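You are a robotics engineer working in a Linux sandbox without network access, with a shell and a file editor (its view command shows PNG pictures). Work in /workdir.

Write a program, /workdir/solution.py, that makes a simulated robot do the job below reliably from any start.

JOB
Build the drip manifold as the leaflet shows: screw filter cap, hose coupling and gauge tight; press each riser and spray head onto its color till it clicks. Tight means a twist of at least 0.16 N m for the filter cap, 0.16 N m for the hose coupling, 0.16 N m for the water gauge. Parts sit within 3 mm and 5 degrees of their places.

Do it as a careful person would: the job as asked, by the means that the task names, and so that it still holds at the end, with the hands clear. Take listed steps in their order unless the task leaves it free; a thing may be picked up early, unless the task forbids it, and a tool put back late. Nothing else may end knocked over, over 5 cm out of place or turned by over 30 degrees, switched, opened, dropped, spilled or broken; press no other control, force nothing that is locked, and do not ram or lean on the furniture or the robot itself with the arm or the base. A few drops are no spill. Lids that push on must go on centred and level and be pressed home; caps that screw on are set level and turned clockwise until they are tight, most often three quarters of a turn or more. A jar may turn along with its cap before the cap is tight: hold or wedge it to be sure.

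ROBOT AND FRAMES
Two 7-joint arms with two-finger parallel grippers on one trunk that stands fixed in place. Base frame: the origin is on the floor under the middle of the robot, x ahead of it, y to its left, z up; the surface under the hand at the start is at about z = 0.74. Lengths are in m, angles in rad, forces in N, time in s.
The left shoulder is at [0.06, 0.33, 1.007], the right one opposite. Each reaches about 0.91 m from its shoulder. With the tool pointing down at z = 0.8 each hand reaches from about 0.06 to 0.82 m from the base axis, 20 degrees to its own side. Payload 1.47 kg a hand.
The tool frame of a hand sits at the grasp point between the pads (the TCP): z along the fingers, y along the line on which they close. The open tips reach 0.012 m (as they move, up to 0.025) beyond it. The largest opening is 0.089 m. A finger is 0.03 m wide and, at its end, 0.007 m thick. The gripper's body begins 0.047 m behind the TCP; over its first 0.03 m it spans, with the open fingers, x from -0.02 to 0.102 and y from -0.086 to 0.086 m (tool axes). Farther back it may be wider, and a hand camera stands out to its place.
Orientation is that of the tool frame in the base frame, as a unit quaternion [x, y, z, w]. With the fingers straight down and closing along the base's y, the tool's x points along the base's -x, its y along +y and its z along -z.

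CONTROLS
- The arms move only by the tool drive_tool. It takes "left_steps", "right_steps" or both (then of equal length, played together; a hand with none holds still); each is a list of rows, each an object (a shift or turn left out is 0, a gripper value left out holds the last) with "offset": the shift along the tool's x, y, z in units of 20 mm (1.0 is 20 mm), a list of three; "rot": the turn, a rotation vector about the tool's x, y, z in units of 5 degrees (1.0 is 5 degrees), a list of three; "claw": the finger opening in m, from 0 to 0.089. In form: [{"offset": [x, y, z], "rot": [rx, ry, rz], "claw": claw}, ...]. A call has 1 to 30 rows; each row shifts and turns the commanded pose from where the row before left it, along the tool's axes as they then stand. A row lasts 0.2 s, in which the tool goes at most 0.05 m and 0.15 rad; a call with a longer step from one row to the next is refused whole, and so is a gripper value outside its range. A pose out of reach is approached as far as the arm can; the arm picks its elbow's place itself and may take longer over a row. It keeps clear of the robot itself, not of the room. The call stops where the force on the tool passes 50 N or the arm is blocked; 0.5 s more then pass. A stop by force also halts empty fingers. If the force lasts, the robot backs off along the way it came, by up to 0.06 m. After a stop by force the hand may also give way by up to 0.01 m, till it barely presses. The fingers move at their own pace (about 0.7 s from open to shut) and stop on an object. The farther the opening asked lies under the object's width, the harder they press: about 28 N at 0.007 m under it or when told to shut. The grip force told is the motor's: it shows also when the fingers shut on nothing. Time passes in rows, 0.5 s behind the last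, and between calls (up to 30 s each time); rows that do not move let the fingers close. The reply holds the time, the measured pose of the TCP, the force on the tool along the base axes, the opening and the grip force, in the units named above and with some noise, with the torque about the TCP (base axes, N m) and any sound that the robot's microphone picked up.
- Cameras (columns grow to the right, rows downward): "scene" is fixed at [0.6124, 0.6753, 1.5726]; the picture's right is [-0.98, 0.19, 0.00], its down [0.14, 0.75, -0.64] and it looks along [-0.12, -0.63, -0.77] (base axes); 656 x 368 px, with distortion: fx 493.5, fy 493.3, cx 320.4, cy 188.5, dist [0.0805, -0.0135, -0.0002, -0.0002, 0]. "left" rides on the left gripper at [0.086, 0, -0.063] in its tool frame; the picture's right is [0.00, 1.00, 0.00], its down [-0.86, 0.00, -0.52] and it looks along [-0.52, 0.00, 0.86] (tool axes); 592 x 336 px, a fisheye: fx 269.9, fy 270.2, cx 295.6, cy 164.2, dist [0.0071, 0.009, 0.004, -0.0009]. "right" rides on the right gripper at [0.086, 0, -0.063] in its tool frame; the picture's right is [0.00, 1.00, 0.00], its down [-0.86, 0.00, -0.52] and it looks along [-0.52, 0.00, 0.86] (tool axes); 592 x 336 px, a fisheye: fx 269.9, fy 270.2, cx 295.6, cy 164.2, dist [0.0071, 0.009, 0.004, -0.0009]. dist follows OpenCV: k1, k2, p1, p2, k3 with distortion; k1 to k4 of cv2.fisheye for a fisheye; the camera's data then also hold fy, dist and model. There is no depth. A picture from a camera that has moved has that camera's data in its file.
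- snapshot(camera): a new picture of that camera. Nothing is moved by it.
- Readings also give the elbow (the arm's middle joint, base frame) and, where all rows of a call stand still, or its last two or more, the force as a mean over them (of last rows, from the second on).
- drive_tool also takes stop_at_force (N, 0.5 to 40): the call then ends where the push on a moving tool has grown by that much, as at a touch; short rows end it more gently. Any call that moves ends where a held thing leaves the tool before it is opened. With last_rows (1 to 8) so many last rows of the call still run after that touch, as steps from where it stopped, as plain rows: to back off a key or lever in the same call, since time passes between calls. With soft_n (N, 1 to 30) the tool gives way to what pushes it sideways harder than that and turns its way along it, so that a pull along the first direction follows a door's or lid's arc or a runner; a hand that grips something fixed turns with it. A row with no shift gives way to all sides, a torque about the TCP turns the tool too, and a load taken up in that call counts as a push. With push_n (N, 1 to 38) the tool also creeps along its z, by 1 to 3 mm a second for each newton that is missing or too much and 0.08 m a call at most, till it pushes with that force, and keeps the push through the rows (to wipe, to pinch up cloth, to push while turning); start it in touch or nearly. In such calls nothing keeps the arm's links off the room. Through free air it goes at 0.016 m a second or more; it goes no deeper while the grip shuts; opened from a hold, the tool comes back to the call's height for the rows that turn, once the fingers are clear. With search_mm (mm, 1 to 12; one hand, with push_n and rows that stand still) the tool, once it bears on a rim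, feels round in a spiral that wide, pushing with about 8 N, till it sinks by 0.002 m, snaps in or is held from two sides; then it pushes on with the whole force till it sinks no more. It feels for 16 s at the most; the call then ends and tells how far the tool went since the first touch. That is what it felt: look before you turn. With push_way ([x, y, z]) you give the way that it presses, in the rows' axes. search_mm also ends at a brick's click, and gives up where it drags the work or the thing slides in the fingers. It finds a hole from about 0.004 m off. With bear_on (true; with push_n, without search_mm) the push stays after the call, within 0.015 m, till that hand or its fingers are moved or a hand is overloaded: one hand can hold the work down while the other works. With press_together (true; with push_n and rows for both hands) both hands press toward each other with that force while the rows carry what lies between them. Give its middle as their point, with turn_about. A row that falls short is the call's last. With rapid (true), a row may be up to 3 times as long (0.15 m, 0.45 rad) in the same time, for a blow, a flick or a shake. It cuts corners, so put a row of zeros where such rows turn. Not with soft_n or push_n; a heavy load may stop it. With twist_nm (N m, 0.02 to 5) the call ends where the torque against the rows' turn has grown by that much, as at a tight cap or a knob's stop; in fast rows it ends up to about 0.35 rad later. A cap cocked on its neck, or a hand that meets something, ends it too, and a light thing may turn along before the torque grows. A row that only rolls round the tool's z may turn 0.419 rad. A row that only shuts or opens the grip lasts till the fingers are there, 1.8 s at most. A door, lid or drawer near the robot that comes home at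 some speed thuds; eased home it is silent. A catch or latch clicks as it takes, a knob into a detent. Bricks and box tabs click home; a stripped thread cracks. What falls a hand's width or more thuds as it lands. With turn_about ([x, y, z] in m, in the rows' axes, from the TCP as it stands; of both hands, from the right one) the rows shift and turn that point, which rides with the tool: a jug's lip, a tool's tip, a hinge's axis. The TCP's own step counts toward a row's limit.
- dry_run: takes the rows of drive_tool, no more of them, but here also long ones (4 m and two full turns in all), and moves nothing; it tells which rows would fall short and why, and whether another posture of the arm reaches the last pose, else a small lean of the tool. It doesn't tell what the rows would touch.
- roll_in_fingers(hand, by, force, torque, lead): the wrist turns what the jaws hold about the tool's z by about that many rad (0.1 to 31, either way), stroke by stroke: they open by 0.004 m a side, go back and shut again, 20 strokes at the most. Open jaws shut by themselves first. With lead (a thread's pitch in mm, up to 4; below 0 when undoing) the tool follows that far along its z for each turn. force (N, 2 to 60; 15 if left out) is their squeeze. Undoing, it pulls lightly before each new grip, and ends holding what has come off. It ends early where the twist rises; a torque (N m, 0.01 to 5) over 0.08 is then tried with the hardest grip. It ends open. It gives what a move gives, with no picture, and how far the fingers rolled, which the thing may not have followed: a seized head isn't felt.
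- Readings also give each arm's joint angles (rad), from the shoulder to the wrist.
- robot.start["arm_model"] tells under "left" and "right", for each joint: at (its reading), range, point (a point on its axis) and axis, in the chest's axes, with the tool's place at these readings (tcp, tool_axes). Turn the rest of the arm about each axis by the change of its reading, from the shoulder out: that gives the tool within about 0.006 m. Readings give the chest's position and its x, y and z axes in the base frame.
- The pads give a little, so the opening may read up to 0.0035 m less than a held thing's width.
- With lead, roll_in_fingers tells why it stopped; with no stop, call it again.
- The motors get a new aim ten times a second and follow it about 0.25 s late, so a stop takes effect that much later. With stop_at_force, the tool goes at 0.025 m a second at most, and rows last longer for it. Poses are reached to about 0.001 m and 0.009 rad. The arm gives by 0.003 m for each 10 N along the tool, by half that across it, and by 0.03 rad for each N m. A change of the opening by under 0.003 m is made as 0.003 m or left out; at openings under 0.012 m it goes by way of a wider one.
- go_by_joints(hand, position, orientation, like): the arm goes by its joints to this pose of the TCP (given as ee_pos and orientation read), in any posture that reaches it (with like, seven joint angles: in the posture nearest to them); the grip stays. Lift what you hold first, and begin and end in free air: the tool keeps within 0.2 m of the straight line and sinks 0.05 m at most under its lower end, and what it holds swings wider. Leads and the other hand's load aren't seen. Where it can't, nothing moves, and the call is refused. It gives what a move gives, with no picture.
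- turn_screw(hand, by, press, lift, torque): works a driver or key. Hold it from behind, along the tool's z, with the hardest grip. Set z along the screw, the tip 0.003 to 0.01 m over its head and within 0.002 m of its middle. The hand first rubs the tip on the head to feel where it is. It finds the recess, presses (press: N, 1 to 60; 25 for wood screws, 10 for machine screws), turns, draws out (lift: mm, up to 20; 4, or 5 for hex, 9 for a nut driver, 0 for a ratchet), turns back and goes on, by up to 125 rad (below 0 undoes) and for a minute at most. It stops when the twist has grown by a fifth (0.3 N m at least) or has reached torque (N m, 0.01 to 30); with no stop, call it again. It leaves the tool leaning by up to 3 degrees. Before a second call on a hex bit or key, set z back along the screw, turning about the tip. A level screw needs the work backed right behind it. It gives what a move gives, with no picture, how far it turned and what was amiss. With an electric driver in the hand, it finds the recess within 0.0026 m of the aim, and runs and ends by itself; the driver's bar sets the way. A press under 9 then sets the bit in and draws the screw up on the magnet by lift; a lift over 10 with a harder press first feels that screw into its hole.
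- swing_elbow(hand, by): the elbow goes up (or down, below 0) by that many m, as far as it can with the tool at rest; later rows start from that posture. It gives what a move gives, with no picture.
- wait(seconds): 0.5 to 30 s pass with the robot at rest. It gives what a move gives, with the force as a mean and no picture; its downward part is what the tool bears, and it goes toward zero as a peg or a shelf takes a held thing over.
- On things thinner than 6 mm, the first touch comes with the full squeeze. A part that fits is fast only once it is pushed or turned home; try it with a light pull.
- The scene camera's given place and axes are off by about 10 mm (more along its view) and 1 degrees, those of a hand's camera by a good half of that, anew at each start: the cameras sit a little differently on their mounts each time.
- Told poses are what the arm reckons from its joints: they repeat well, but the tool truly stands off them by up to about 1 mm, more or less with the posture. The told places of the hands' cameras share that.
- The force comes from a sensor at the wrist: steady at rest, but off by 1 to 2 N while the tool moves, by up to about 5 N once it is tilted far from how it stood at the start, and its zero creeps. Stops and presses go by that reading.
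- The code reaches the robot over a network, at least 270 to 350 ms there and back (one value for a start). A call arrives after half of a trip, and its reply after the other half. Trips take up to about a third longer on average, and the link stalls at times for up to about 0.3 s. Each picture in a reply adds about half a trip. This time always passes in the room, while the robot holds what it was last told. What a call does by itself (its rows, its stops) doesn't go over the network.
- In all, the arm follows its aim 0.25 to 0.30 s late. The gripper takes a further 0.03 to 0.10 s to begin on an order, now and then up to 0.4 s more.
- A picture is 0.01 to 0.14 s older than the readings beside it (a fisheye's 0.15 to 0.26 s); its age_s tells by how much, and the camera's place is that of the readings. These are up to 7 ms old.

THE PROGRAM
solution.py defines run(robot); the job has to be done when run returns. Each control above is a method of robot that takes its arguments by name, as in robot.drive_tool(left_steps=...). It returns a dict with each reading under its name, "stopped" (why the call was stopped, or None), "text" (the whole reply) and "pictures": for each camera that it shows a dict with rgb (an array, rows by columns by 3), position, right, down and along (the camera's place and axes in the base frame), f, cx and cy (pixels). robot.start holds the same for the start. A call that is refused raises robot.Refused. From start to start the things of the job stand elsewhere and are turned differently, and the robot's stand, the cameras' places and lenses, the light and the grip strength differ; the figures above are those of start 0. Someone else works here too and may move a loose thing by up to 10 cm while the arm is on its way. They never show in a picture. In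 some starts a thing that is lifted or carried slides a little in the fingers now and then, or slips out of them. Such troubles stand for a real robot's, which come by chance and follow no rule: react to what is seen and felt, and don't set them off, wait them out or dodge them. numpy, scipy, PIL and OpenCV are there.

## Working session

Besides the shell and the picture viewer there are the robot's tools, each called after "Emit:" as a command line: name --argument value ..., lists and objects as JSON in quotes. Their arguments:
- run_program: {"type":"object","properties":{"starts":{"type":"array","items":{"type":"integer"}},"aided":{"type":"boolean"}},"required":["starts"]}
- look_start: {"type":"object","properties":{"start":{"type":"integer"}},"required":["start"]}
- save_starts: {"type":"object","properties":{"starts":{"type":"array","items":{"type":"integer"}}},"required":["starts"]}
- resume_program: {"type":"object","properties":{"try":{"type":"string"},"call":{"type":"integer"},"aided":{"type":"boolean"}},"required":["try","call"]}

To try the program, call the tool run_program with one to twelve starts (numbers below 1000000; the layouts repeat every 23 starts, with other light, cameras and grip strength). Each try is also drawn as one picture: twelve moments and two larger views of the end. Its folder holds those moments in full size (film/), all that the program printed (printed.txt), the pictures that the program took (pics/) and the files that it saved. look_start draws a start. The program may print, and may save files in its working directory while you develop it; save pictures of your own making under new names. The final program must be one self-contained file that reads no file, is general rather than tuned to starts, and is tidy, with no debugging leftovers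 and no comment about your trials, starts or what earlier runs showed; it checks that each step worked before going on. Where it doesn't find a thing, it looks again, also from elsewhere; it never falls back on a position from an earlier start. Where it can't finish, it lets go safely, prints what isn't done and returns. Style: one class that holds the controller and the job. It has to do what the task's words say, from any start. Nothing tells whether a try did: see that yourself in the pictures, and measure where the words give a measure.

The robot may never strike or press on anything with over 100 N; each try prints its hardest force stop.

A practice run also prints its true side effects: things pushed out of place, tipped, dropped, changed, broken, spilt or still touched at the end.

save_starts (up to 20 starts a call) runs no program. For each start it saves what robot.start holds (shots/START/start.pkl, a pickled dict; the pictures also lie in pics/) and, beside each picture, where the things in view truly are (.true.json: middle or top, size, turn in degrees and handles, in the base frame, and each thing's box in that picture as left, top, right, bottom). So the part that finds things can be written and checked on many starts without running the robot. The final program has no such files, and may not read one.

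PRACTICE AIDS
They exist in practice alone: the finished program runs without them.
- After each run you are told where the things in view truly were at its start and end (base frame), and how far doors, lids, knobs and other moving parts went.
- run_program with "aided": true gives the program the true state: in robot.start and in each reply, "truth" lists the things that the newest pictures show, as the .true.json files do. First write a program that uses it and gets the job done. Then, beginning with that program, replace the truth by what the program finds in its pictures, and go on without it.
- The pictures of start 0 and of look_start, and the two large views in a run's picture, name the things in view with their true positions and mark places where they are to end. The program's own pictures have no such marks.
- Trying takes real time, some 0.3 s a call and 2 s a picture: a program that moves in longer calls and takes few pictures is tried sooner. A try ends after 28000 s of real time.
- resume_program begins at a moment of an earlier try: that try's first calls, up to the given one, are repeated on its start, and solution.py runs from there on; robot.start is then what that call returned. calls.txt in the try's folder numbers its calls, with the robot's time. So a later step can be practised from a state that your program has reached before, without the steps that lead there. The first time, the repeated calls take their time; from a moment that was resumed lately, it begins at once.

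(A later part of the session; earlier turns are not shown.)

```bash
cd /workdir && cat src/f_job.py
```

```text
    # ------------------------------------------------------------ picking a part up

    def plans(self, part, maps, places):
        """For each hand: the holds, the ways to pick the part at the places, and the cost of setting it on."""
        holds, cost = holds_for(part, places[0])
        opening, seat = part.width + 11, self.over_port(part, part.seat)[None]
        for hand in HANDS:
            picks = self.grasps(hand, maps, places, holds, opening, 65, 15 if abs(places[0, 2, 2]) > 0.9 else 180)
            sets = self.grasps(hand, maps, seat, holds, part.width + 9, part.rim - part.seat + 25)
            yield Record(hand=hand, holds=holds, picks=picks, cost=picks.cost + cost, onward=sets.cost,
                         width=part.width, opening=opening)

    def makeshifts(self, part, maps):
        """Like plans, but for a part in a tight spot; they lead only to a better place.

        They have less room to spare, and may leave it to the closing fingers to turn the part square.
        """
        maps, middle = tightened(maps), middle_of(part, part.at)
        for width, holds, cost in makeshift_holds(part):
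            for skew, spare in ((0, 7), (-12, 10), (12, 10)):
                turned = pose(middle) @ about(Z, skew) @ pose(-middle) @ part.at
                for hand in HANDS:
                    picks = self.grasps(hand, maps, turned[None], holds, width + spare, 65, 10)
                    yield Record(hand=hand, holds=holds, picks=picks, cost=picks.cost + cost + spare,
                                 onward=np.full(picks.cost.shape, np.inf), width=width, opening=width + spare)

    def choose_pick(self, part):
        """The best way to pick the part, if any; one that cannot go on to its port counts as a long detour.

        A part that is perched askew on its port goes by way of the table, unless it cannot stand there.
        """
        perched = floor_under(part, part.at) > 30 and 'riser' not in part.name
        for clutter in (True, False):
            maps = self.relief(part, clutter)
            for plans in (self.plans(part, maps, part.at[None]), self.makeshifts(part, maps)):
                merit, k, plan = best_of((-cost, k, plan) for plan in plans
                                         for k, cost in enumerate((plan.cost + np.minimum(plan.onward, 7))[0]))
                if np.isfinite(merit):
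                    return Record(part=part, hand=plan.hand, width=plan.width, opening=plan.opening, clutter=clutter,
                                  hold=plan.holds[k], tool=plan.picks.tools[0, k], joints=plan.picks.joints[0, k],
                                  direct=plan.onward[0, k] < 7 and not perched)
        return None

    def drag_out(self, part):
        """Draw a part that lies in too tight a spot toward the open table, under the shut fingertips."""
        maps, (touching, leaning), options = self.relief(part), touching_poses(), []
        line = apply(part.at, np.outer(np.linspace(0.2, 0.8, 4) * part.top, Z))
        tools, leaning = (pose(line + part.radius * Z)[:, None] @ touching).reshape(-1, 4, 4), np.tile(leaning, 4)
        for way in about(Z, np.arange(0, 360, 20))[:, :3, 0]:
            shifts = pose(np.outer((0, 12, 24, 36), way))
            rows, columns = cells_of(apply(shifts, line))
            merit = np.mean([maps[margin][rows, columns] == 0 for margin in (0, 2, 6, 16)])
            merit += grown(self.table, -24)[rows // 2, columns // 2].mean() + 0.1 * abs(way @ part.at[:3, 2])
            for hand in HANDS:
                joints, cost = self.choices(hand, tightened(maps), shifts[:, None] @ tools, 0, 45)
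                cost = cost.max(0) + leaning
                options.append((40 * merit - cost.min(), hand, tools[cost.argmin()], joints[0, cost.argmin()], way))
        merit, hand, tool, joints, way = best_of(options)
        part.state, self.close_ups = 'lost', []
        if not np.isfinite(merit) or abs(part.at[2, 2]) > 0.5:
            raise RuntimeError(f'there is no room to grasp the {part.name}')
        self.make_way_for(hand)
        self.travel(hand, maps, raised(tool, 45), joints, 0)
        self.move(hand, raised(tool, 6))
        if self.move(hand, raised(tool, -6), step=1.5, stop_at_force=3):
            bias, path = self.force(hand)[2], divided([self.tool(hand), pose(36 * way) @ self.tool(hand)], 3)
            self.drive(hand, [{}] * 3 + rows_along(path), push_n=4 + max(bias, 0), push_way=(-tool[2, :3]).tolist())
        self.lift(hand, 45)

    def sight(self, part, hand):
        """Look at the part from close by; the picture, if the part lay as expected.

        Where the close-ups of one place differ on which way round it lies, all of them together decide.
        """
        picture, expected, others = self.snapshot(hand), part.at, self.things(part)
        score, at = confirm(part, expected, picture, others)
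        in_place = score > FAINT and length(middle_of(part, at) - middle_of(part, expected)) < 12
        self.close_ups = self.close_ups[-4:] + [picture] if in_place else []
        if len(self.close_ups) > 1 and at[:3, 2] @ expected[:3, 2] < 0.96:
            kept, turned = (settle(part, way, self.close_ups, others) for way in (expected, at))
            at = right_way_up(part, turned[1] if turned[0] > kept[0] + 0.01 else kept[1], self.close_ups, others)
        unmoved = length(middle_of(part, at) - middle_of(part, expected)) < 7 and at[:3, 2] @ expected[:3, 2] > 0.96
        if score < (FAINT if unmoved else FOUND):
            read_paints(picture, moved(self.assembly(), self.manifold) + self.fixtures)
            part.state = 'lost'
            if self.spot(part, [picture], SURE):
                self.review([picture])
            raise RuntimeError(f'the {part.name} is not where it was')
        part.at = headed_like(expected, at) if unmoved else at
        return picture if unmoved else None

    def take_hold(self, way):
        """Shut the fingers, and draw back unless they find the width that is due."""
        if self.grip(way.hand, 0) or not -3 < self.opening(way.hand) - way.width < 3.5:
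            if self.opening(way.hand) < 2:
                way.part.state = 'lost'
            self.grip(way.hand, way.opening)
            self.lift(way.hand, 50)
            raise RuntimeError(f'the fingers missed the {way.part.name}')

    def pick(self, part):
        """Come down on the part, looking twice on the way, and lift it; or hold off if it has been moved.

        Where the fingers keep meeting something, it goes into the map of the clutter.
        """
        way = self.choose_pick(part)
        if way is None:
            return self.drag_out(part)
        hand, grasp = way.hand, inverse(part.at) @ way.tool
        self.make_way_for(hand)
        self.travel(hand, self.relief(clutter=way.clutter), raised(way.tool, 65), way.joints, way.opening)
        for height in (24, 0):
            picture = self.sight(part, hand)
            if picture is None:
                return self.lift(hand, 0 if height else 40)
            if self.move(hand, raised(part.at @ grasp, height), picture.tool, step=10, stop_at_force=5):
                if self.setbacks > 1:
                    tips = moved(finger_shape(way.opening)[::3], self.tool(hand))
                    self.clutter = np.maximum(self.clutter, heights_of(tips))
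                self.lift(hand, 50)
                raise RuntimeError(f'the fingers met something beside the {part.name}')
        self.close_ups, bias = [], self.force(hand)[2]
        self.take_hold(way)
        way.hold, way.opening = inverse(self.snapshot(hand).tool) @ part.at @ grasp @ way.hold, way.width + 6
        self.held, part.state, part.known = way, 'held', True
        if floor_under(part, part.at) > 30 and self.sticks(hand, bias):
            return self.release('set', self.over_port(part, part.seat), 55)
        self.lift(hand, 30)

    def check_hold(self, picture):
        """Follow the part if it has slid; one that has slid far is to be put down and taken anew.

        The camera sees that well only across its line of sight, so both ways that look alike are tried.
        """
        part, hold = self.held.part, self.held.hold
        sight = unit(middle_of(part, hold) - place_of(CAMERA))
        across, ends = np.cross(Y, sight), np.outer((0, part.top), Z)
        ways = np.array([3 * across, Y, 0.3 * sight])
        score, seen = refit_hold(part, hold, picture, ways)
        for by in (-8, 8, 14):
            other_score, other = refit_hold(part, pose(by * Z) @ hold, picture, ways)
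            if other_score > max(score + 0.15, FOUND):
                score, seen = other_score, other
        shift = (middle_of(part, seen) - middle_of(part, hold)) * (score > 0.3)
        if score > 0.3 and np.abs((apply(seen, ends) - apply(hold, ends)) @ across).max() > 1.3:
            slide = shift @ across
            sideways, deeper = (refit_hold(part, pose(way * slide / (way @ across)) @ hold, picture,
                                           np.array([way, Y, 0.5 * sight])) for way in (X, Z))
            self.held.hold = deeper[1] if deeper[0] > sideways[0] + 0.05 * (slide < 0) else sideways[1]
            self.held.direct = abs(slide) < 3.5
        else:
            self.held.hold = pose(shift * Y) @ hold

    def choose_place(self, maps):
        """Where to put the held part so that it can be taken to its port; the hand's pose and joints there."""
        held, part = self.held, self.held.part
        spots = pose(free_places(self.table, maps, 0.5 * part.top + 32, self.on_bench(part.port, -130, 0)))
        rests = [rest for rest in part.rests if floor_under(part, rest) < 1 and rest[2, 2] > -0.9]
        if part.at[2, 2] < -0.9:
            rests.append(resting(part.piece, 108))
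        groups, options = [part.at[None]], []
        if len(spots):
            groups += [(spots[:, None] @ spins_of(rest, 30)).reshape(-1, 4, 4) for rest in rests]
        for places in groups:
            puts = [self.grasps(held.hand, maps, raised(places, drop), held.hold[None], held.opening, 60, 10)
                    for drop in (2, 9, 20)]
            if any(np.isfinite(put.cost).any() for put in puts):
                onward = np.min([(plan.cost + plan.onward).min(1) for plan in self.plans(part, maps, places)], 0)
                for put, extra in zip(puts, (0, 10, 25)):
                    cost = put.cost[:, 0] + np.minimum(onward, 30) + extra + 20 * (places is groups[0])
                    options += zip(-cost, places, put.tools[:, 0], put.joints[:, 0])
        if not options:
            raise RuntimeError(f'there is no room to put the {part.name} down')
        return best_of(options)[1:]

    def put_down(self):
        """Put the held part on the table, to take it in a better hold."""
        maps, hand = self.relief(), self.held.hand
        place, tool, joints = self.choose_place(maps)
        self.carry(maps, raised(tool, 60), joints)
        self.move(hand, raised(tool, 25))
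        self.move(hand, raised(tool, -10), step=3, stop_at_force=3)
        self.release('loose', place, 60)

    def empty(self, hand, part):
        """Open the hand just above a free place, in case the part is caught in it."""
        maps = self.relief()
        spots = free_places(self.table, maps, 90, self.on_bench(0, -110, 0))
        way = self.grasps(hand, maps, pose(spots + 30 * Z), POINTING_DOWN[None], OPEN, 60)
        if not np.isfinite(way.cost).any():
            raise RuntimeError(f'there is no room to empty the {hand} hand')
        k = way.cost.argmin()
        self.make_way_for(hand)
        self.travel(hand, maps, raised(way.tools[k, 0], 60), way.joints[k, 0])
        self.move(hand, way.tools[k, 0], step=5, stop_at_force=3)
        self.grip(hand, OPEN)
        self.lift(hand, 60)
        part.at = pose(spots[k])

    def find_again(self, part):
        """Find a lost part; one that slipped may also have lodged between the fingers."""
        hand, self.fumbled = self.fumbled, None
        if hand:
            self.lift(hand, 40)
            if self.opening(hand) < 2 and self.look_for(part):
                return
            self.empty(hand, part)
        if not self.look_for(part):
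            raise RuntimeError(f'the {part.name} is nowhere to be seen')

    def release(self, state, at, rise):
        held, self.held = self.held, None
        held.part.state, held.part.at = state, at
        self.grip(held.hand, held.opening)
        self.lift(held.hand, rise)

    # ------------------------------------------------------------ setting a part on its port

    def foot(self):
        return place_of(self.tool(self.held.hand) @ self.held.hold)

    def set_on(self, part):
        """Carry the held part over its port, aim by the camera, lower it into its seat and let go."""
        held, hand = self.held, self.held.hand
        maps, rise = self.relief(), part.rim - part.seat + 25
        way = self.grasps(hand, maps, self.over_port(part, part.seat)[None], held.hold[None], held.opening, rise)
        if not held.direct or not np.isfinite(way.cost[0, 0]):
            return self.put_down()
        self.carry(maps, raised(way.tools[0, 0], rise), way.joints[0, 0])
        for offset in np.vstack([0 * X, 1.7 * about(Z, np.array([0, 180, 60, 240, 120, 300]))[:, :3, 0]]):
            for height in (5, 3.5) if not offset.any() else (4,):
                picture = self.snapshot(hand)
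                self.check_hold(picture)
                if not held.direct:
                    self.lift(hand, 45)
                    raise RuntimeError(f'the {part.name} has slid in the fingers')
                if not self.check_manifold(picture):
                    return
                place = place_of(self.over_port(part, part.rim + height)) + offset
                goal = stood_on(picture.tool @ held.hold, place) @ inverse(held.hold)
                if gap(goal, picture.tool)[1] > 8:
                    return
                touched = self.move(hand, goal, picture.tool, step=8, stop_at_force=4)
                if touched:
                    break
            bias = self.force(hand)[2]
            if not touched and (self.sink(part, bias) or self.sticks(hand, bias)):
                return self.release('set', self.over_port(part, max(self.foot()[2], part.home)), 55)
            self.lift(hand, max(part.rim - self.foot()[2], 0) + 20)
            if not held.direct:
                break
        self.lift(hand, 20)
        held.direct = False
        if part.piece is CAP:
            # Its two ends look alike, so it is likely the wrong way round.
            held.hold, part.at = end_for_end(part, held.hold), end_for_end(part, part.at)
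        raise RuntimeError(f'the {part.name} does not go onto its port')

    def sink(self, part, bias):
        """Push the held part into its seat, harder once it has entered; tell whether it went in and not beside it.

        A spray head that sinks freely or too deep without a click has missed its riser, and is to be taken anew.
        """
        hand, self.clicked = self.held.hand, False
        self.push_down(hand, 5, bias)
        for force, entered in part.pushes:
            if not self.clicked and part.home + 3 < self.foot()[2] < part.rim + entered:
                self.push_down(hand, force, bias)
        match, manifold = self.manifold_in(self.snapshot(hand))
        foot = place_of(inverse(manifold) @ pose(self.foot())) - part.port * X
        astray = length(foot[:2]) > 4 and match > self.poorest_match
        if 'head' in part.name and not self.clicked and foot[2] < part.taken:
            self.held.direct = self.force(hand)[2] - bias > 7 and foot[2] > part.home - 1
        return self.held.direct and part.home - 6 < foot[2] < part.taken and (self.clicked or not astray)

    def sticks(self, hand, bias):
        """Ease off till the held part has risen; if it holds against a light pull, lower it again and tell so."""
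        level = self.tool(hand)[2, 3] + 5
        for _ in range(15):
            self.lift(hand, 3)
            if self.force(hand)[2] < bias - 2:
                self.lift(hand, -3)
                return True
            if self.tool(hand)[2, 3] > level:
                break
        return False

    def inspect(self, part, hand):
        """Make sure from above that the part stands on its port."""
        picture = self.snapshot(hand)
        if not self.check_manifold(picture):
            raise RuntimeError('the manifold has moved')
        score, at = settle(part, part.at, [picture], self.things(part), (4, 2, 2), 2.0)
        if score < 0.3 or length(place_of(at) - place_of(part.at)) > 6:
            part.state = 'lost'
            raise RuntimeError(f'the {part.name} is not on its port')
        if right_way_up(part, at, [picture], self.things(part))[2, 2] < 0:
            part.state, part.at = 'loose', end_for_end(part, self.over_port(part, part.rim))
            raise RuntimeError(f'the {part.name} is upside down')
        return picture

    # ------------------------------------------------------------ making a part fast

    def press(self, part):
        """Press the part home with the shut fingertips; if they sink too far, it is not there.

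        A click between two calls goes unheard, so a part that bears the full force at its home depth is fast as well.
        """
        maps, (tools, leaning) = self.relief(part), touching_poses()

        def over_top(foot):
            return pose(place_of(self.over_port(part, foot + part.top))) @ tools

        options = []
        for hand in HANDS:
            joints, cost = self.choices(hand, maps, over_top(part.home), 0, 45)
            cost += leaning + (gap(self.tool(hand), part.at)[0] > 200)
            options.append((cost.min(), hand, cost.argmin(), joints[cost.argmin()]))
        cost, hand, k, joints = min(options, key=lambda option: option[0])
        if not np.isfinite(cost):
            raise RuntimeError(f'there is no room to press the {part.name}')
        self.make_way_for(hand)
        self.travel(hand, self.relief(), over_top(part.home + 45)[k], joints, 40)
        picture = self.inspect(part, hand)
        self.grip(hand, 0)
        idle = self.force(hand)
        self.move(hand, over_top(part.at[2, 3] + 3)[k], picture.tool, step=10, stop_at_force=4)
        level = over_top(part.home + 3)[k, 2, 3]
        depth, load = self.bear_down(hand, idle, level)
        if self.tool(hand)[2, 3] < level - 10:
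            part.state = 'lost'
        elif self.tool(hand)[2, 3] < level and (self.clicked or load > 30):
            part.state = 'done'
        self.lift(hand, 35 + depth)
        if part.state != 'done':
            raise RuntimeError(f'the {part.name} has not clicked')

    def bear_down(self, hand, idle, level):
        """Press in small steps till it has clicked below the level; tell how deep the aim went, and the peak load.

        The arm bends under the load, so its aim is steered against any sideways drift or force.
        """
        start, aim, load = self.tool(hand), np.zeros(3), 0
        while load < 42 and aim[2] > -50 and not (self.clicked and self.tool(hand)[2, 3] < level):
            step = 3 if load < 28 else 1.5
            stray = place_of(self.tool(hand) - start) - 0.25 * (self.force(hand) - idle) * (load > 2)
            aside = (aim - 0.8 * stray) * (1 + step / max(-aim[2], 9) * (load > 2))
            last, aim = aim, np.append(aside[:2], aim[2] - step)
            if self.drive(hand, rows_along(pose([last, aim]) @ start) + [{}]):
                break
            load = max(load, (self.force(hand) - idle)[2])
        return -aim[2], load

    def choose_stroke(self, part):
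        """The hand, hold, first pose and angle of the longest easy clockwise stroke round the part."""
        maps, options = self.relief(part), []
        spins = about(Z, -np.arange(0, 720, 10))
        for hand in HANDS:
            for slant in (0, -15, 15, -30, 30):
                hold = turning_hold(part, slant)
                tools = self.over_port(part, part.home) @ spins @ inverse(hold)
                joints, cost = self.choices(hand, maps, tools[:36], part.width + 9, part.seat - part.home + 25)
                joints, fine = np.tile(joints, (2, 1)), np.tile((cost < 5) & (np.abs(joints[:, 6]) < 2.7), 2)
                links = fine[:-1] & fine[1:] & (np.abs(np.diff(joints[:, 6])) < 0.6)
                runs = [np.append(links[first:first + 30], False).argmin() for first in range(36)]
                first = np.argmax(runs)
                options.append((runs[first] - abs(slant) / 8, runs[first], Record(
                    part=part, hand=hand, width=part.width, opening=part.width + 9, hold=hold, direct=True,
                    spin=spins[first], joints=joints[first], angle=np.radians(10 * runs[first]))))
        _, steps, stroke = max(options, key=lambda option: option[0] + 100 * (option[1] >= 4))
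        if steps < 4:
            raise RuntimeError(f'there is no room to turn the {part.name}')
        return stroke

    def turn(self, stroke, angle, **options):
        """Turn the hand clockwise round the part's axis; tell how far it went and if it was stopped."""
        count = int(abs(angle) / (0.3 if stroke.hold[2, 2] < -0.999 else 0.14)) + 1
        before = self.tool(stroke.hand)
        move = stroke.hold @ pose(turn=-angle / count * Z) @ inverse(stroke.hold)
        stopped = self.drive(stroke.hand, rows_along(np.array([np.eye(4), move])) * count, **options)
        went = -turn_of(self.tool(stroke.hand) @ inverse(before))[2]
        return (went + 0.3) % TURN - 0.3 if stopped else angle, stopped

    def wind(self, part, stroke, resisting):
        """One stroke with the part gripped, in small steps once it resists; the angle, and if it still resists."""
        hand, went = stroke.hand, 0.0
        self.lift(hand, -part.pitch * stroke.angle / TURN)
        if not resisting:
            went, resisting = self.turn(stroke, stroke.angle, twist_nm=0.08)
        while resisting and went < stroke.angle and self.twist(hand) - stroke.idle < TIGHT + 0.03:
            went += self.turn(stroke, 0.06)[0]
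            resisting = self.twist(hand) - stroke.idle > 0.04 or went < 0.3
        return went, resisting

    def screw(self, part):
        """Turn the part down stroke by stroke till it is tight; take it off again if it jams or never takes."""
        stroke = self.choose_stroke(part)
        hand = stroke.hand

        def first_pose(foot):
            return self.over_port(part, foot) @ stroke.spin @ inverse(stroke.hold)

        self.make_way_for(hand)
        self.travel(hand, self.relief(), first_pose(part.seat + 25), stroke.joints, stroke.opening)
        picture = self.inspect(part, hand)
        if self.move(hand, first_pose(part.at[2, 3]), picture.tool, step=10, stop_at_force=5):
            self.lift(hand, 30)
            raise RuntimeError(f'the fingers met something beside the {part.name}')
        foot, turns, resisting = min(part.at[2, 3], part.seat), 0.0, False
        while True:
            stroke.idle = self.twist(hand)
            self.take_hold(stroke)
            went, resisting = self.wind(part, stroke, resisting)
            turns += went / TURN
            part.at = self.over_port(part, max(foot - part.pitch * turns, part.home))
            twist = self.twist(hand)
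            self.grip(hand, stroke.opening)
            tight = twist - self.twist(hand) > TIGHT
            if tight or turns > 7:
                break
            self.turn(stroke, -went)
            self.move(hand, first_pose(part.at[2, 3]))
        if not tight or part.at[2, 3] > part.home + 3:
            self.take_off(part, stroke, went)
            raise RuntimeError(f'the {part.name} does not run down its thread')
        part.state = 'done'
        self.lift(hand, 45)

    def take_off(self, part, stroke, angle):
        """Turn the part back and lift it off its port; if the thread holds it, it is well on its way down."""
        self.take_hold(stroke)
        self.turn(stroke, -angle)
        self.held, part.state = stroke, 'held'
        if self.move(stroke.hand, raised(self.tool(stroke.hand), 25), step=2, stop_at_force=3):
            self.release('set', self.over_port(part, part.home + 2), 45)

    # ------------------------------------------------------------ the job

    def advance(self, part):
        """Do the next step for the part."""
        if part.state == 'lost':
            self.find_again(part)
        elif part.state == 'loose':
            self.pick(part)
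        elif part.state == 'held':
            self.set_on(part)
        elif part.pitch:
            self.screw(part)
        elif part.seat > part.home:
            self.press(part)
        else:
            self.inspect(part, min(HANDS, key=lambda hand: gap(self.tool(hand), part.at)[0]))
            part.state = 'done'

    def attempt(self, step, *arguments):
        """Try a step; tell whether it went through."""
        try:
            step(*arguments)
        except (RuntimeError, ValueError, self.robot.Refused) as setback:
            print(f'Setback: {setback}.')
            return False
        return True

    def fit(self, part):
        """Work on the part till it is fast, or for as long as there is hope; tell whether it is fast."""
        steps = self.setbacks = 0
        while part.state != 'done' and steps + 3 * self.setbacks < 80:
            steps += 1
            self.setbacks += not self.attempt(self.advance, part)
        return part.state == 'done'

    def let_go(self):
        """Lower the held part onto whatever is under it, and open the fingers."""
        self.move(self.held.hand, raised(self.tool(self.held.hand), -400), step=5, stop_at_force=3)
        self.release('lost', None, 80)

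    def build(self):
        """Fit the parts in their order as far as that goes, get the hands clear and tell how it stands."""
        if self.attempt(self.survey):
            all(self.fit(part) for part in self.parts)
        for step in (self.put_down, self.let_go):
            if self.held:
                self.attempt(step)
        for hand in HANDS if self.manifold is not None else ():
            self.attempt(self.park, hand)
        left = [part.name for part in self.parts if part.state != 'done']
        print('Not done: ' + ', '.join(left) + '.' if left else 'The manifold is built.')


def run(robot):
    Assembler(robot).build()
```

```bash
cd /workdir && cat src/e_motion.py
```

```text
# ---------------------------------------------------------------- the controller and the job

FAINT, FOUND, SURE = 0.37, 0.45, 0.58
TIGHT = 0.2
TURN = 2 * np.pi
LOOKOUTS = {'left': ((-320, 60), (-100, -130), (-330, -40)), 'right': ((320, 60), (100, -130), (330, -40))}


class Assembler:
    """Drives the two arms and builds the manifold. A step that fails raises RuntimeError."""

    def __init__(self, robot):
        self.robot = robot
        self.state = robot.start
        self.arms = {hand: arm_from(robot.start, hand) for hand in HANDS}
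        self.told_mounts = {hand: [] for hand in HANDS}
        self.mounts = {hand: np.eye(4) for hand in HANDS}
        self.parts = kit()
        self.manifold = None
        self.fixtures = []
        self.clutter = np.full(MAP_SIZE, 125, np.int16)
        self.table = None
        self.room = None
        self.held = None
        self.fumbled = None
        self.close_ups = []
        self.clicked = False
        self.looks = 0
        self.setbacks = 0
        self.chance = np.random.default_rng(0)
        self.poorest_match = 0.26

    # ------------------------------------------------------------ readings and calls

    def tool(self, hand):
        turn = Rotation.from_quat(self.state[hand + '_orientation']).as_rotvec()
        return pose(1000 * (self.state[hand + '_ee_pos'] - TABLE), turn)

    def joints(self, hand):
        """The joint angles; of the two sets that bend the shoulder alike, the one with less twist."""
        joints = np.array(self.state[hand + '_joint angles'])
        if abs(joints[2]) > np.pi / 2 and abs(joints[0]) > np.pi / 2:
            joints[:3] = joints[:3] * (1, -1, 1) - np.pi * np.sign(joints[:3]) * (1, 0, 1)
        return joints

    def opening(self, hand):
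        return 1000 * self.state[hand + '_width']

    def force(self, hand):
        return np.array(self.state[hand + '_wrist_force'])

    def twist(self, hand):
        return self.state[hand + '_torque'][2]

    def drive(self, hand, rows, **options):
        """Play the rows; tell why they were stopped, if they were."""
        for first in range(0, len(rows), 30):
            self.state = self.robot.drive_tool(**{hand + '_steps': rows[first:first + 30]}, **options)
            self.clicked |= any(line.startswith('heard') and ('snap' in line or 'click' in line)
                                for line in self.state['text'].splitlines())
            if self.state['stopped']:
                break
        if self.held and self.opening(self.held.hand) < 0.6 * self.held.width:
            part, self.held = self.held.part, None
            part.state, part.at, self.fumbled = 'lost', self.tool(hand), hand
            raise RuntimeError(f'the {part.name} slipped from the fingers')
        return self.state['stopped']

    def move(self, hand, goal, start=None, step=45.0, **options):
        """Go straight to the goal and come to rest."""
        start = self.tool(hand) if start is None else start
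        return self.drive(hand, rows_along(divided([start, goal], step)) + [{}], **options)

    def lift(self, hand, by):
        self.move(hand, raised(self.tool(hand), by), step=20)

    def grip(self, hand, opening):
        return self.drive(hand, [{'claw': min(opening, OPEN) / 1000}])

    def push_down(self, hand, force, bias):
        """Press straight down while giving way to the sides."""
        way = -self.tool(hand)[2, :3]
        self.drive(hand, [{}] * 6, push_n=float(np.clip(force + bias, 1, 38)), push_way=way.tolist(), soft_n=1)

    def picture_in(self, reply, hand):
        """The hand's picture, with the tool's pose as the camera's place tells it, which is steadier than a reading."""
        picture = picture_from(reply['pictures'][hand], hand)
        offset = inverse(self.tool(hand) @ CAMERA) @ picture.told
        self.told_mounts[hand].append([place_of(offset), turn_of(offset)])
        picture.tool = picture.told @ inverse(CAMERA @ pose(*np.median(self.told_mounts[hand], 0)))
        picture.camera = picture.told @ self.mounts[hand]
        picture.fingers = moved(finger_shape(self.opening(hand)), picture.tool)
        return picture

    def snapshot(self, hand):
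        return self.picture_in(self.robot.snapshot(camera=hand), hand)

    # ------------------------------------------------------------ what stands where

    def assembly(self):
        """The shape of the manifold with the parts that are fast on it, in its own axes."""
        return MANIFOLD + [moved([part.piece], pose((part.port, 0, part.home)))[0]
                           for part in self.parts if part.state == 'done']

    def loose_things(self, but=None):
        return self.fixtures + [moved([part.piece], part.at)[0] for part in self.parts
                                if part is not but and part.state in ('loose', 'set')]

    def things(self, but=None):
        return moved(self.assembly(), self.manifold) + self.loose_things(but)

    def relief(self, but=None, clutter=True):
        return widened(np.maximum(heights_of(self.things(but)), self.clutter * clutter))

    def over_port(self, part, height):
        return self.manifold @ pose((part.port, 0, height))

    # ------------------------------------------------------------ getting about

    def crowding(self, maps, tools, opening):
        """A cost for how near the hand comes to things at each pose; inf where it would touch."""
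        return (nearness(maps, apply(tools, finger_points(opening)), 2, 6, True)
                + nearness(maps, apply(tools, body_points(opening)), 6, 16))

    def postures(self, hand, maps, tools, headroom=0.0):
        """For each tool pose the best joint angles that also reach that much higher, and their cost."""
        arm, now = self.arms[hand], self.joints(hand)
        aim = place_of(tools) - arm.points[0]
        seeds = np.tile([[0, 0.3, 0, 1.7, 0, 1.2, 0], [0, 0.3, 0, 2.0, 1.9, 1.2, 0],
                         [0, 0.3, 0, 2.0, -1.9, 1.2, 0], [*now[:6], 0]], (len(tools), 1, 1))
        seeds[:, :3, 0] = np.arctan2(aim[:, 1], aim[:, 0])[:, None] * arm.axes[0, 2]
        goals = np.repeat(tools, 4, 0)
        joints, reached = backward(arm, goals, seeds.reshape(-1, 7))
        cost = nearness(maps, link_points(arm, joints), 56, 80)
        if headroom:
            joints, higher = backward(arm, raised(goals, headroom), joints, 8)
            reached &= higher
        strain = np.maximum(np.abs(joints - (0, 0.3, 0, 1.65, 0, 1.3, 0)) - (1.5, 0.7, 0.7, 0.85, 2.4, 0.8, 2.5), 0)
        cost += 3 * strain.sum(1) + 0.15 * np.abs(joints - now).max(1) + np.where(reached, 0, np.inf)
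        best = cost.reshape(-1, 4).argmin(1) + 4 * np.arange(len(tools))
        return joints[best], cost[best]

    def choices(self, hand, maps, tools, opening, headroom):
        """The joints above, and the cost of, every tool pose of an array.

        After setbacks the costs vary by chance, so that a way that fails is not taken over and over.
        """
        flat = tools.reshape(-1, 4, 4)
        tips = apply(flat, grid((-15, 15), (-opening / 2 - 7, opening / 2 + 7), (fingertip(opening),)))
        joints, cost = np.zeros((len(flat), 7)), np.full(len(flat), np.inf)
        upright = np.flatnonzero((flat[:, 2, 2] < 0.2) & (tips[..., 2].min(1) > 0.5))
        for batch in np.array_split(upright, len(upright) // 500 + 1):
            cost[batch] = self.crowding(maps, flat[batch], opening)
            clear = batch[np.isfinite(cost[batch])]
            if len(clear):
                joints[clear], posture = self.postures(hand, maps, flat[clear], headroom)
                cost[clear] += posture - self.chance.gumbel(0, min(self.setbacks // 2, 2) / 2, len(clear))
        return joints.reshape(*tools.shape[:-2], 7), cost.reshape(tools.shape[:-2])

    def grasps(self, hand, maps, places, holds, opening, headroom, step=15):
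        """The best way round for the hand, for a part at each of the places in each of the holds."""
        tools = places[:, None, None] @ about(Z, np.arange(0, 360, step)) @ inverse(holds)[:, None]
        joints, cost = self.choices(hand, maps, tools, opening, headroom)
        best = (*np.indices(cost.shape[:2]), cost.argmin(2))
        return Record(tools=tools[best], joints=joints[best], cost=cost[best])

    def solid(self, hand):
        """Points over the hand and any part that it holds, in the tool's axes."""
        points = [finger_points(self.opening(hand)), body_points(self.opening(hand))]
        if self.held and self.held.hand == hand:
            points.append(apply(self.held.hold, convex_bits(self.held.part.piece)[:, ::2].reshape(-1, 3)))
        return np.vstack(points)

    def routes(self, hand, maps, goal, joints):
        """Clear paths to the goal that turn the hand as an even change of the joints does, the best first.

        A part is carried gently, and if it can be, rising on its way and without swinging out to the table's edge.
        """
        arm, start, now = self.arms[hand], self.tool(hand), self.joints(hand)
        trial = forward(arm, np.linspace(now, joints, 13))[0]
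        shifts, turns = gap(trial[:-1], trial[1:])
        along = np.linspace(now, joints, int(12 * max(shifts.max() / 43, turns.max() / 7.5)) + 2)
        direct = np.array([start, *forward(arm, along[1:-1])[0], goal])
        swing = place_of(direct) - np.linspace(place_of(start), place_of(goal), len(direct))
        solid, carrying, found = self.solid(hand), self.held and self.held.hand == hand, []
        for level, sloping, straight in grid((0, 80, 110, 140, 170, 200, 235, 270, 310, 350),
                                             *2 * [(0, 1) if carrying else (0,)]):
            line = place_of(direct) - straight * swing
            gone = np.cumsum([0, *np.maximum(length(np.diff(line[:, :2], axis=0)), 18)])
            rise = np.clip(level - line[:, 2], 0, gone if sloping else None)
            over, bent, reached = within_reach(arm, direct, along, np.outer(rise, Z) - straight * swing)
            path = divided([start, *over, goal], 30 if carrying else 45)
            path = path[np.append(True, np.abs(np.diff(path, axis=0)).max((1, 2)) > 1e-6)]
            points = apply(divided([raised(start, rise[0]), *over, goal], 12, 0.07)[1:], solid)
            if not intrusion(maps, points, 2).any():
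                cost = ((intrusion(maps, points, 16) > 0) + 5 * (intrusion(maps, points, 6) > 0)
                        + (0.3 if carrying else 1) * (points[..., 2].min(1) < 55)).sum()
                cost += 5 * (intrusion(maps, link_points(arm, bent), 56) > 0).sum()
                cost += 3 * fall_risk(self.room, place_of(path)).sum() if carrying else 0
                found.append((cost + level / 200 + 1000 * (not reached), path))
        return [path for _, path in sorted(found, key=lambda entry: entry[0])]

    def go_along(self, hand, path):
        """Go along the path if the arm can; tell whether it did."""
        coarse = path[np.unique(np.linspace(0, len(path) - 1, 31).round().astype(int))]
        if 'fall short' in self.robot.dry_run(**{hand + '_steps': rows_along(coarse)})['text']:
            return False
        stopped = self.drive(hand, rows_along(path) + [{}])
        if stopped or np.greater(gap(self.tool(hand), path[-1]), (10, 5)).any():
            raise RuntimeError(f'the {hand} hand did not arrive ({stopped})')
        return True

    def follow(self, hand, maps, goal, joints):
        """Go along the best clear path that the arm can do; tell whether there was one."""
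        if np.abs(joints - self.joints(hand)).max() < 1.5 and np.less(gap(self.tool(hand), goal), (12, 12)).all():
            return not self.move(hand, goal)
        return any(self.go_along(hand, path) for path in self.routes(hand, maps, goal, joints))

    def travel(self, hand, maps, goal, joints, opening=None):
        """Take the hand through free air to the goal, if need be by a detour, and set the fingers' opening."""
        if opening is not None and opening < self.opening(hand) - 3:
            self.grip(hand, opening)
        if not self.follow(hand, maps, goal, joints):
            self.park(hand)
            self.set_opening(hand, opening)
            if not self.follow(hand, maps, goal, joints):
                raise RuntimeError(f'the {hand} hand has no clear way')
        self.set_opening(hand, opening)

    def carry(self, maps, goal, joints):
        """Take the held part to the goal: low over the table as far as there is a way, then through the air."""
        held, hand = self.held, self.held.hand
        arm, start, solid = self.arms[hand], self.tool(hand), self.solid(hand)
        begin, end = middle_of(held.part, np.array([start, goal]) @ held.hold)
        path = pose(low_way(self.room, maps, apply(start, solid), begin, end)) @ start
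        bent, reached = backward(arm, path[1:], self.joints(hand))
        between = apply((path[:-1] + path[1:]) / 2, solid)
        free = reached & (intrusion(maps, link_points(arm, bent), 56) + intrusion(maps, between, 2) == 0)
        steps = np.append(free, False).argmin()
        if steps > 2:
            self.go_along(hand, divided([start, *path[:steps + 1]], 20))
        self.travel(hand, maps, goal, joints)

    def set_opening(self, hand, opening):
        if opening is not None and abs(opening - self.opening(hand)) > 1:
            self.grip(hand, opening)

    def park(self, hand):
        """Take the hand out to its own side, and undo any twist that its shoulder has gathered."""
        shoulder, maps = self.arms[hand].points[0], self.relief(clutter=self.table is None)
        goal = pose((shoulder[0] + 230, 1.45 * shoulder[1], 330)) @ about(Z, 90 * np.sign(shoulder[1])) @ POINTING_DOWN
        joints = self.postures(hand, maps, goal[None])[0][0]
        if gap(self.tool(hand), goal)[0] > 30 and not self.follow(hand, maps, goal, joints):
            raise RuntimeError(f'the {hand} hand has no clear way aside')
        if abs(self.state[hand + '_joint angles'][2]) > 1.6:
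            self.state = self.robot.go_by_joints(
                hand=hand, position=(place_of(goal) / 1000 + TABLE).tolist(),
                orientation=Rotation.from_matrix(goal[:3, :3]).as_quat().tolist(), like=joints.tolist())

    def make_way_for(self, hand):
        self.park(HANDS[1 - HANDS.index(hand)])

    # ------------------------------------------------------------ looking

    def view(self, hand, target, distance, yaw=None, pitch=10):
        """Pictures, one or none, of the target from about this distance and direction."""
        self.make_way_for(hand)
        maps = self.relief()
        angles = grid(np.arange(0, 360, 15), (-20, -10, 0, 10, 20, 30, 40))
        tools = about(Z, angles[:, 0]) @ POINTING_DOWN @ about(Y, angles[:, 1])
        tools = pose(target - place_of(tools @ CAMERA @ pose(distance * Z))) @ tools
        sight = target + np.linspace(0.3, 1, 30)[:, None] * (place_of(tools @ CAMERA) - target)[:, None]
        solid = apply(tools, np.vstack([finger_points(OPEN), body_points(OPEN)]))
        joints, cost = self.postures(hand, maps, tools)
        cost += np.abs(angles[:, 1] - pitch) / 15
        if yaw is not None:
            cost += np.abs((angles[:, 0] - yaw + 180) % 360 - 180) / 15
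        cost[(intrusion(maps, sight, 0) > 0) | (intrusion(maps, solid, 16) > 0)] = np.inf
        for k in np.argsort(cost)[:min(3, np.isfinite(cost).sum())]:
            try:
                self.travel(hand, maps, tools[k], joints[k])
                return [self.snapshot(hand)]
            except RuntimeError as setback:
                print(f'Trying another viewpoint: {setback}.')
        return []

    def nearest_hand(self, place):
        return min(HANDS, key=lambda hand: length(self.arms[hand].points[0] - place))

    def on_bench(self, x, y, height):
        return place_of(self.manifold @ pose((x, y, height)))

    def locate(self, pictures, least):
        """Fit the manifold and the cameras' mounts to the pictures; keep them, and tell so, if they match."""
        for picture in pictures:
            picture.camera = picture.told
            read_paints(picture)
        guesses = rough_manifold(pictures) @ pose(grid((-9, 0, 9), (-9, 0, 9), (0,)))
        score, manifold, mounts = best_of(calibrate(pictures, guess) for guess in guesses)
        if score > least:
            self.manifold, self.mounts = manifold, mounts
        return score > least

    def prepare(self, pictures, in_the_way=()):
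        for picture in pictures:
            picture.camera = picture.told @ self.mounts[picture.hand]
            read_paints(picture, in_the_way)

    def find_manifold(self):
        """Find the manifold from where the hands stand, else from higher up and other sides."""
        pictures = [self.picture_in(self.state, hand) for hand in HANDS]
        for shift, turn in (((60, 0, 70), 40), ((60, 0, 0), 50), ((-120, 60, 0), 45), (None, None)):
            if self.locate(pictures, FAINT):
                return pictures
            for hand, side in zip(HANDS, (1, -1)) if shift else ():
                tool = self.tool(hand)
                self.move(hand, pose(place_of(tool) + np.multiply(shift, (1, side, 1)))
                          @ about(Z, side * turn) @ pose(-place_of(tool)) @ tool)
                pictures.append(self.snapshot(hand))
        raise RuntimeError('the manifold is nowhere to be seen')

    def tour(self):
        """Pictures of the manifold from close by and of the bench round it, by each hand."""
        pictures = []
        for hand, side, middle in zip(HANDS, (1, -1), (-20, 70)):
            close = self.on_bench(middle, 0, 85)
            far = [self.on_bench(x, y, 130) for x, y in LOOKOUTS[hand]]
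            for target, distance, yaw, pitch in ((close, 180, 15, 0), (far[0], 200, 45, 10), (close, 170, 90, 20),
                                                 (far[1], 220, 90, 25), (far[2], 200, 135, 15),
                                                 (close, 180, 180, 25), (close, 180, 255, 5)):
                pictures += self.view(hand, target, distance, side * yaw, pitch)
        return pictures

    def survey(self):
        """Look at the bench from many sides: this tells how the cameras sit and where all things are."""
        pictures = self.find_manifold()
        self.prepare(pictures)
        self.fixtures = leaflets(pictures, self.manifold)
        for _ in range(3):
            closer = self.tour()
            if self.locate(closer, FOUND):
                break
        else:
            raise RuntimeError('the pictures of the manifold do not agree')
        pictures += closer
        self.prepare(pictures)
        self.fixtures = leaflets(pictures, self.manifold)
        self.prepare(pictures, self.things())
        self.table = table_and_clutter(pictures, self.things())[0]
        for part in self.parts:
            part.known = self.spot(part, pictures) > SURE
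        self.fixtures += blocks(pictures, self.parts, self.things())
        self.clutter = table_and_clutter(pictures, self.things())[1]
        self.room = room_to_roll(self.table, self.fixtures)

    def spot(self, part, pictures, least=FOUND):
        """Search the pictures for the part, on the table or else on the board; its score if it is there, else 0.

        What lay on the table while the part was known to be elsewhere is not the part.
        """
        others = self.things(part)
        ground = heights_of(others)[::2, ::2]
        strangers = grown(grown(self.clutter[::2, ::2] > 0, -4), 20) & part.known
        in_reach = np.any([length(SPOTS - arm.points[0]) < 900 for arm in self.arms.values()], 0)
        board = grown(heights_of(moved(MANIFOLD, self.manifold))[::2, ::2] > 0, -4)
        on_table = grown(grown(self.table, 68), -52) & in_reach & ~strangers & ~board
        score, at = search(part, pictures, others, (ground < 20) & on_table)
        if score < SURE:
            match, lying = search(part, pictures, others, (16 < ground) & (ground < 20), 18)
            # The tag of its own colour looks much like a spray head.
            on_tag = match and length(middle_of(part, lying) - self.on_bench(part.port, -32, 26)) < 20
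            score, at = best_of([(score, at), (match * (0.8 if on_tag else 1), lying)])
        if score <= least:
            return 0
        part.state, part.at = 'loose', at
        return score

    def look_for(self, part):
        """Look for a lost part, first round where it last was, then all over the bench; tell if it is found."""
        targets = [self.on_bench(x, y, 130) for x, y in [(0, 0), *LOOKOUTS['left'], *LOOKOUTS['right']]]
        if part.at is not None:
            last = place_of(part.at) * (1, 1, 0) + 130 * Z
            targets = [last, last] + sorted(targets, key=lambda target: length(target - last))
        pictures = []
        for target in targets:
            hand, self.looks = self.nearest_hand(target), self.looks + 1
            for picture in self.view(hand, target, 190, (20 + self.looks * 97 % 200) * (1 if hand == 'left' else -1)):
                read_paints(picture, moved(self.assembly(), self.manifold) + self.fixtures)
                pictures.append(picture)
                score, at = on_port(part, self.over_port(part, 0), pictures, self.things(part))
                if score > SURE:
                    part.state, part.at = 'set' if at[2, 2] > 0.99 else 'loose', at
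                    return True
                if self.spot(part, pictures, SURE):
                    self.review(pictures)
                    return True
        return self.spot(part, pictures) > 0

    def review(self, pictures):
        """Search anew for any loose part that the pictures no longer show in its place."""
        for part in self.parts:
            if part.state == 'loose':
                others = self.things(part)
                showing = [picture for picture in pictures if sees(picture, middle_of(part, part.at), others)]
                if showing and settle(part, part.at, showing, others)[0] < 0.25:
                    self.spot(part, pictures, SURE)

    def manifold_in(self, picture):
        """The score and pose of the manifold near the place where it was."""
        held = moved([self.held.part.piece], picture.tool @ self.held.hold) if self.held else []
        return refit(self.assembly(), self.manifold, [picture], self.loose_things() + held)

    def check_manifold(self, picture):
        """Follow the manifold, which may have slid; tell whether the picture showed it near its place.

        If not, the hand goes to look from above. Where that shows it unmoved, such a poor match is let pass in future.
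        """
        match, at = self.manifold_in(picture)
        near = match >= self.poorest_match
        if not near:
            pictures = [picture] + self.view(picture.hand, self.on_bench(0, 0, 130), 220)
            self.prepare(pictures)
            score, at = best_of(refit(self.assembly(), guess, pictures[-1:], ())
                                for guess in (self.manifold, rough_manifold(pictures)))
            if score < 0.3:
                raise RuntimeError('the manifold is not where it was')
            if gap(at, self.manifold)[0] < 6:
                self.poorest_match = 0.7 * match
        for part in self.parts:
            if part.state == 'set':
                part.at = at @ inverse(self.manifold) @ part.at
        self.manifold = at
        return near
```

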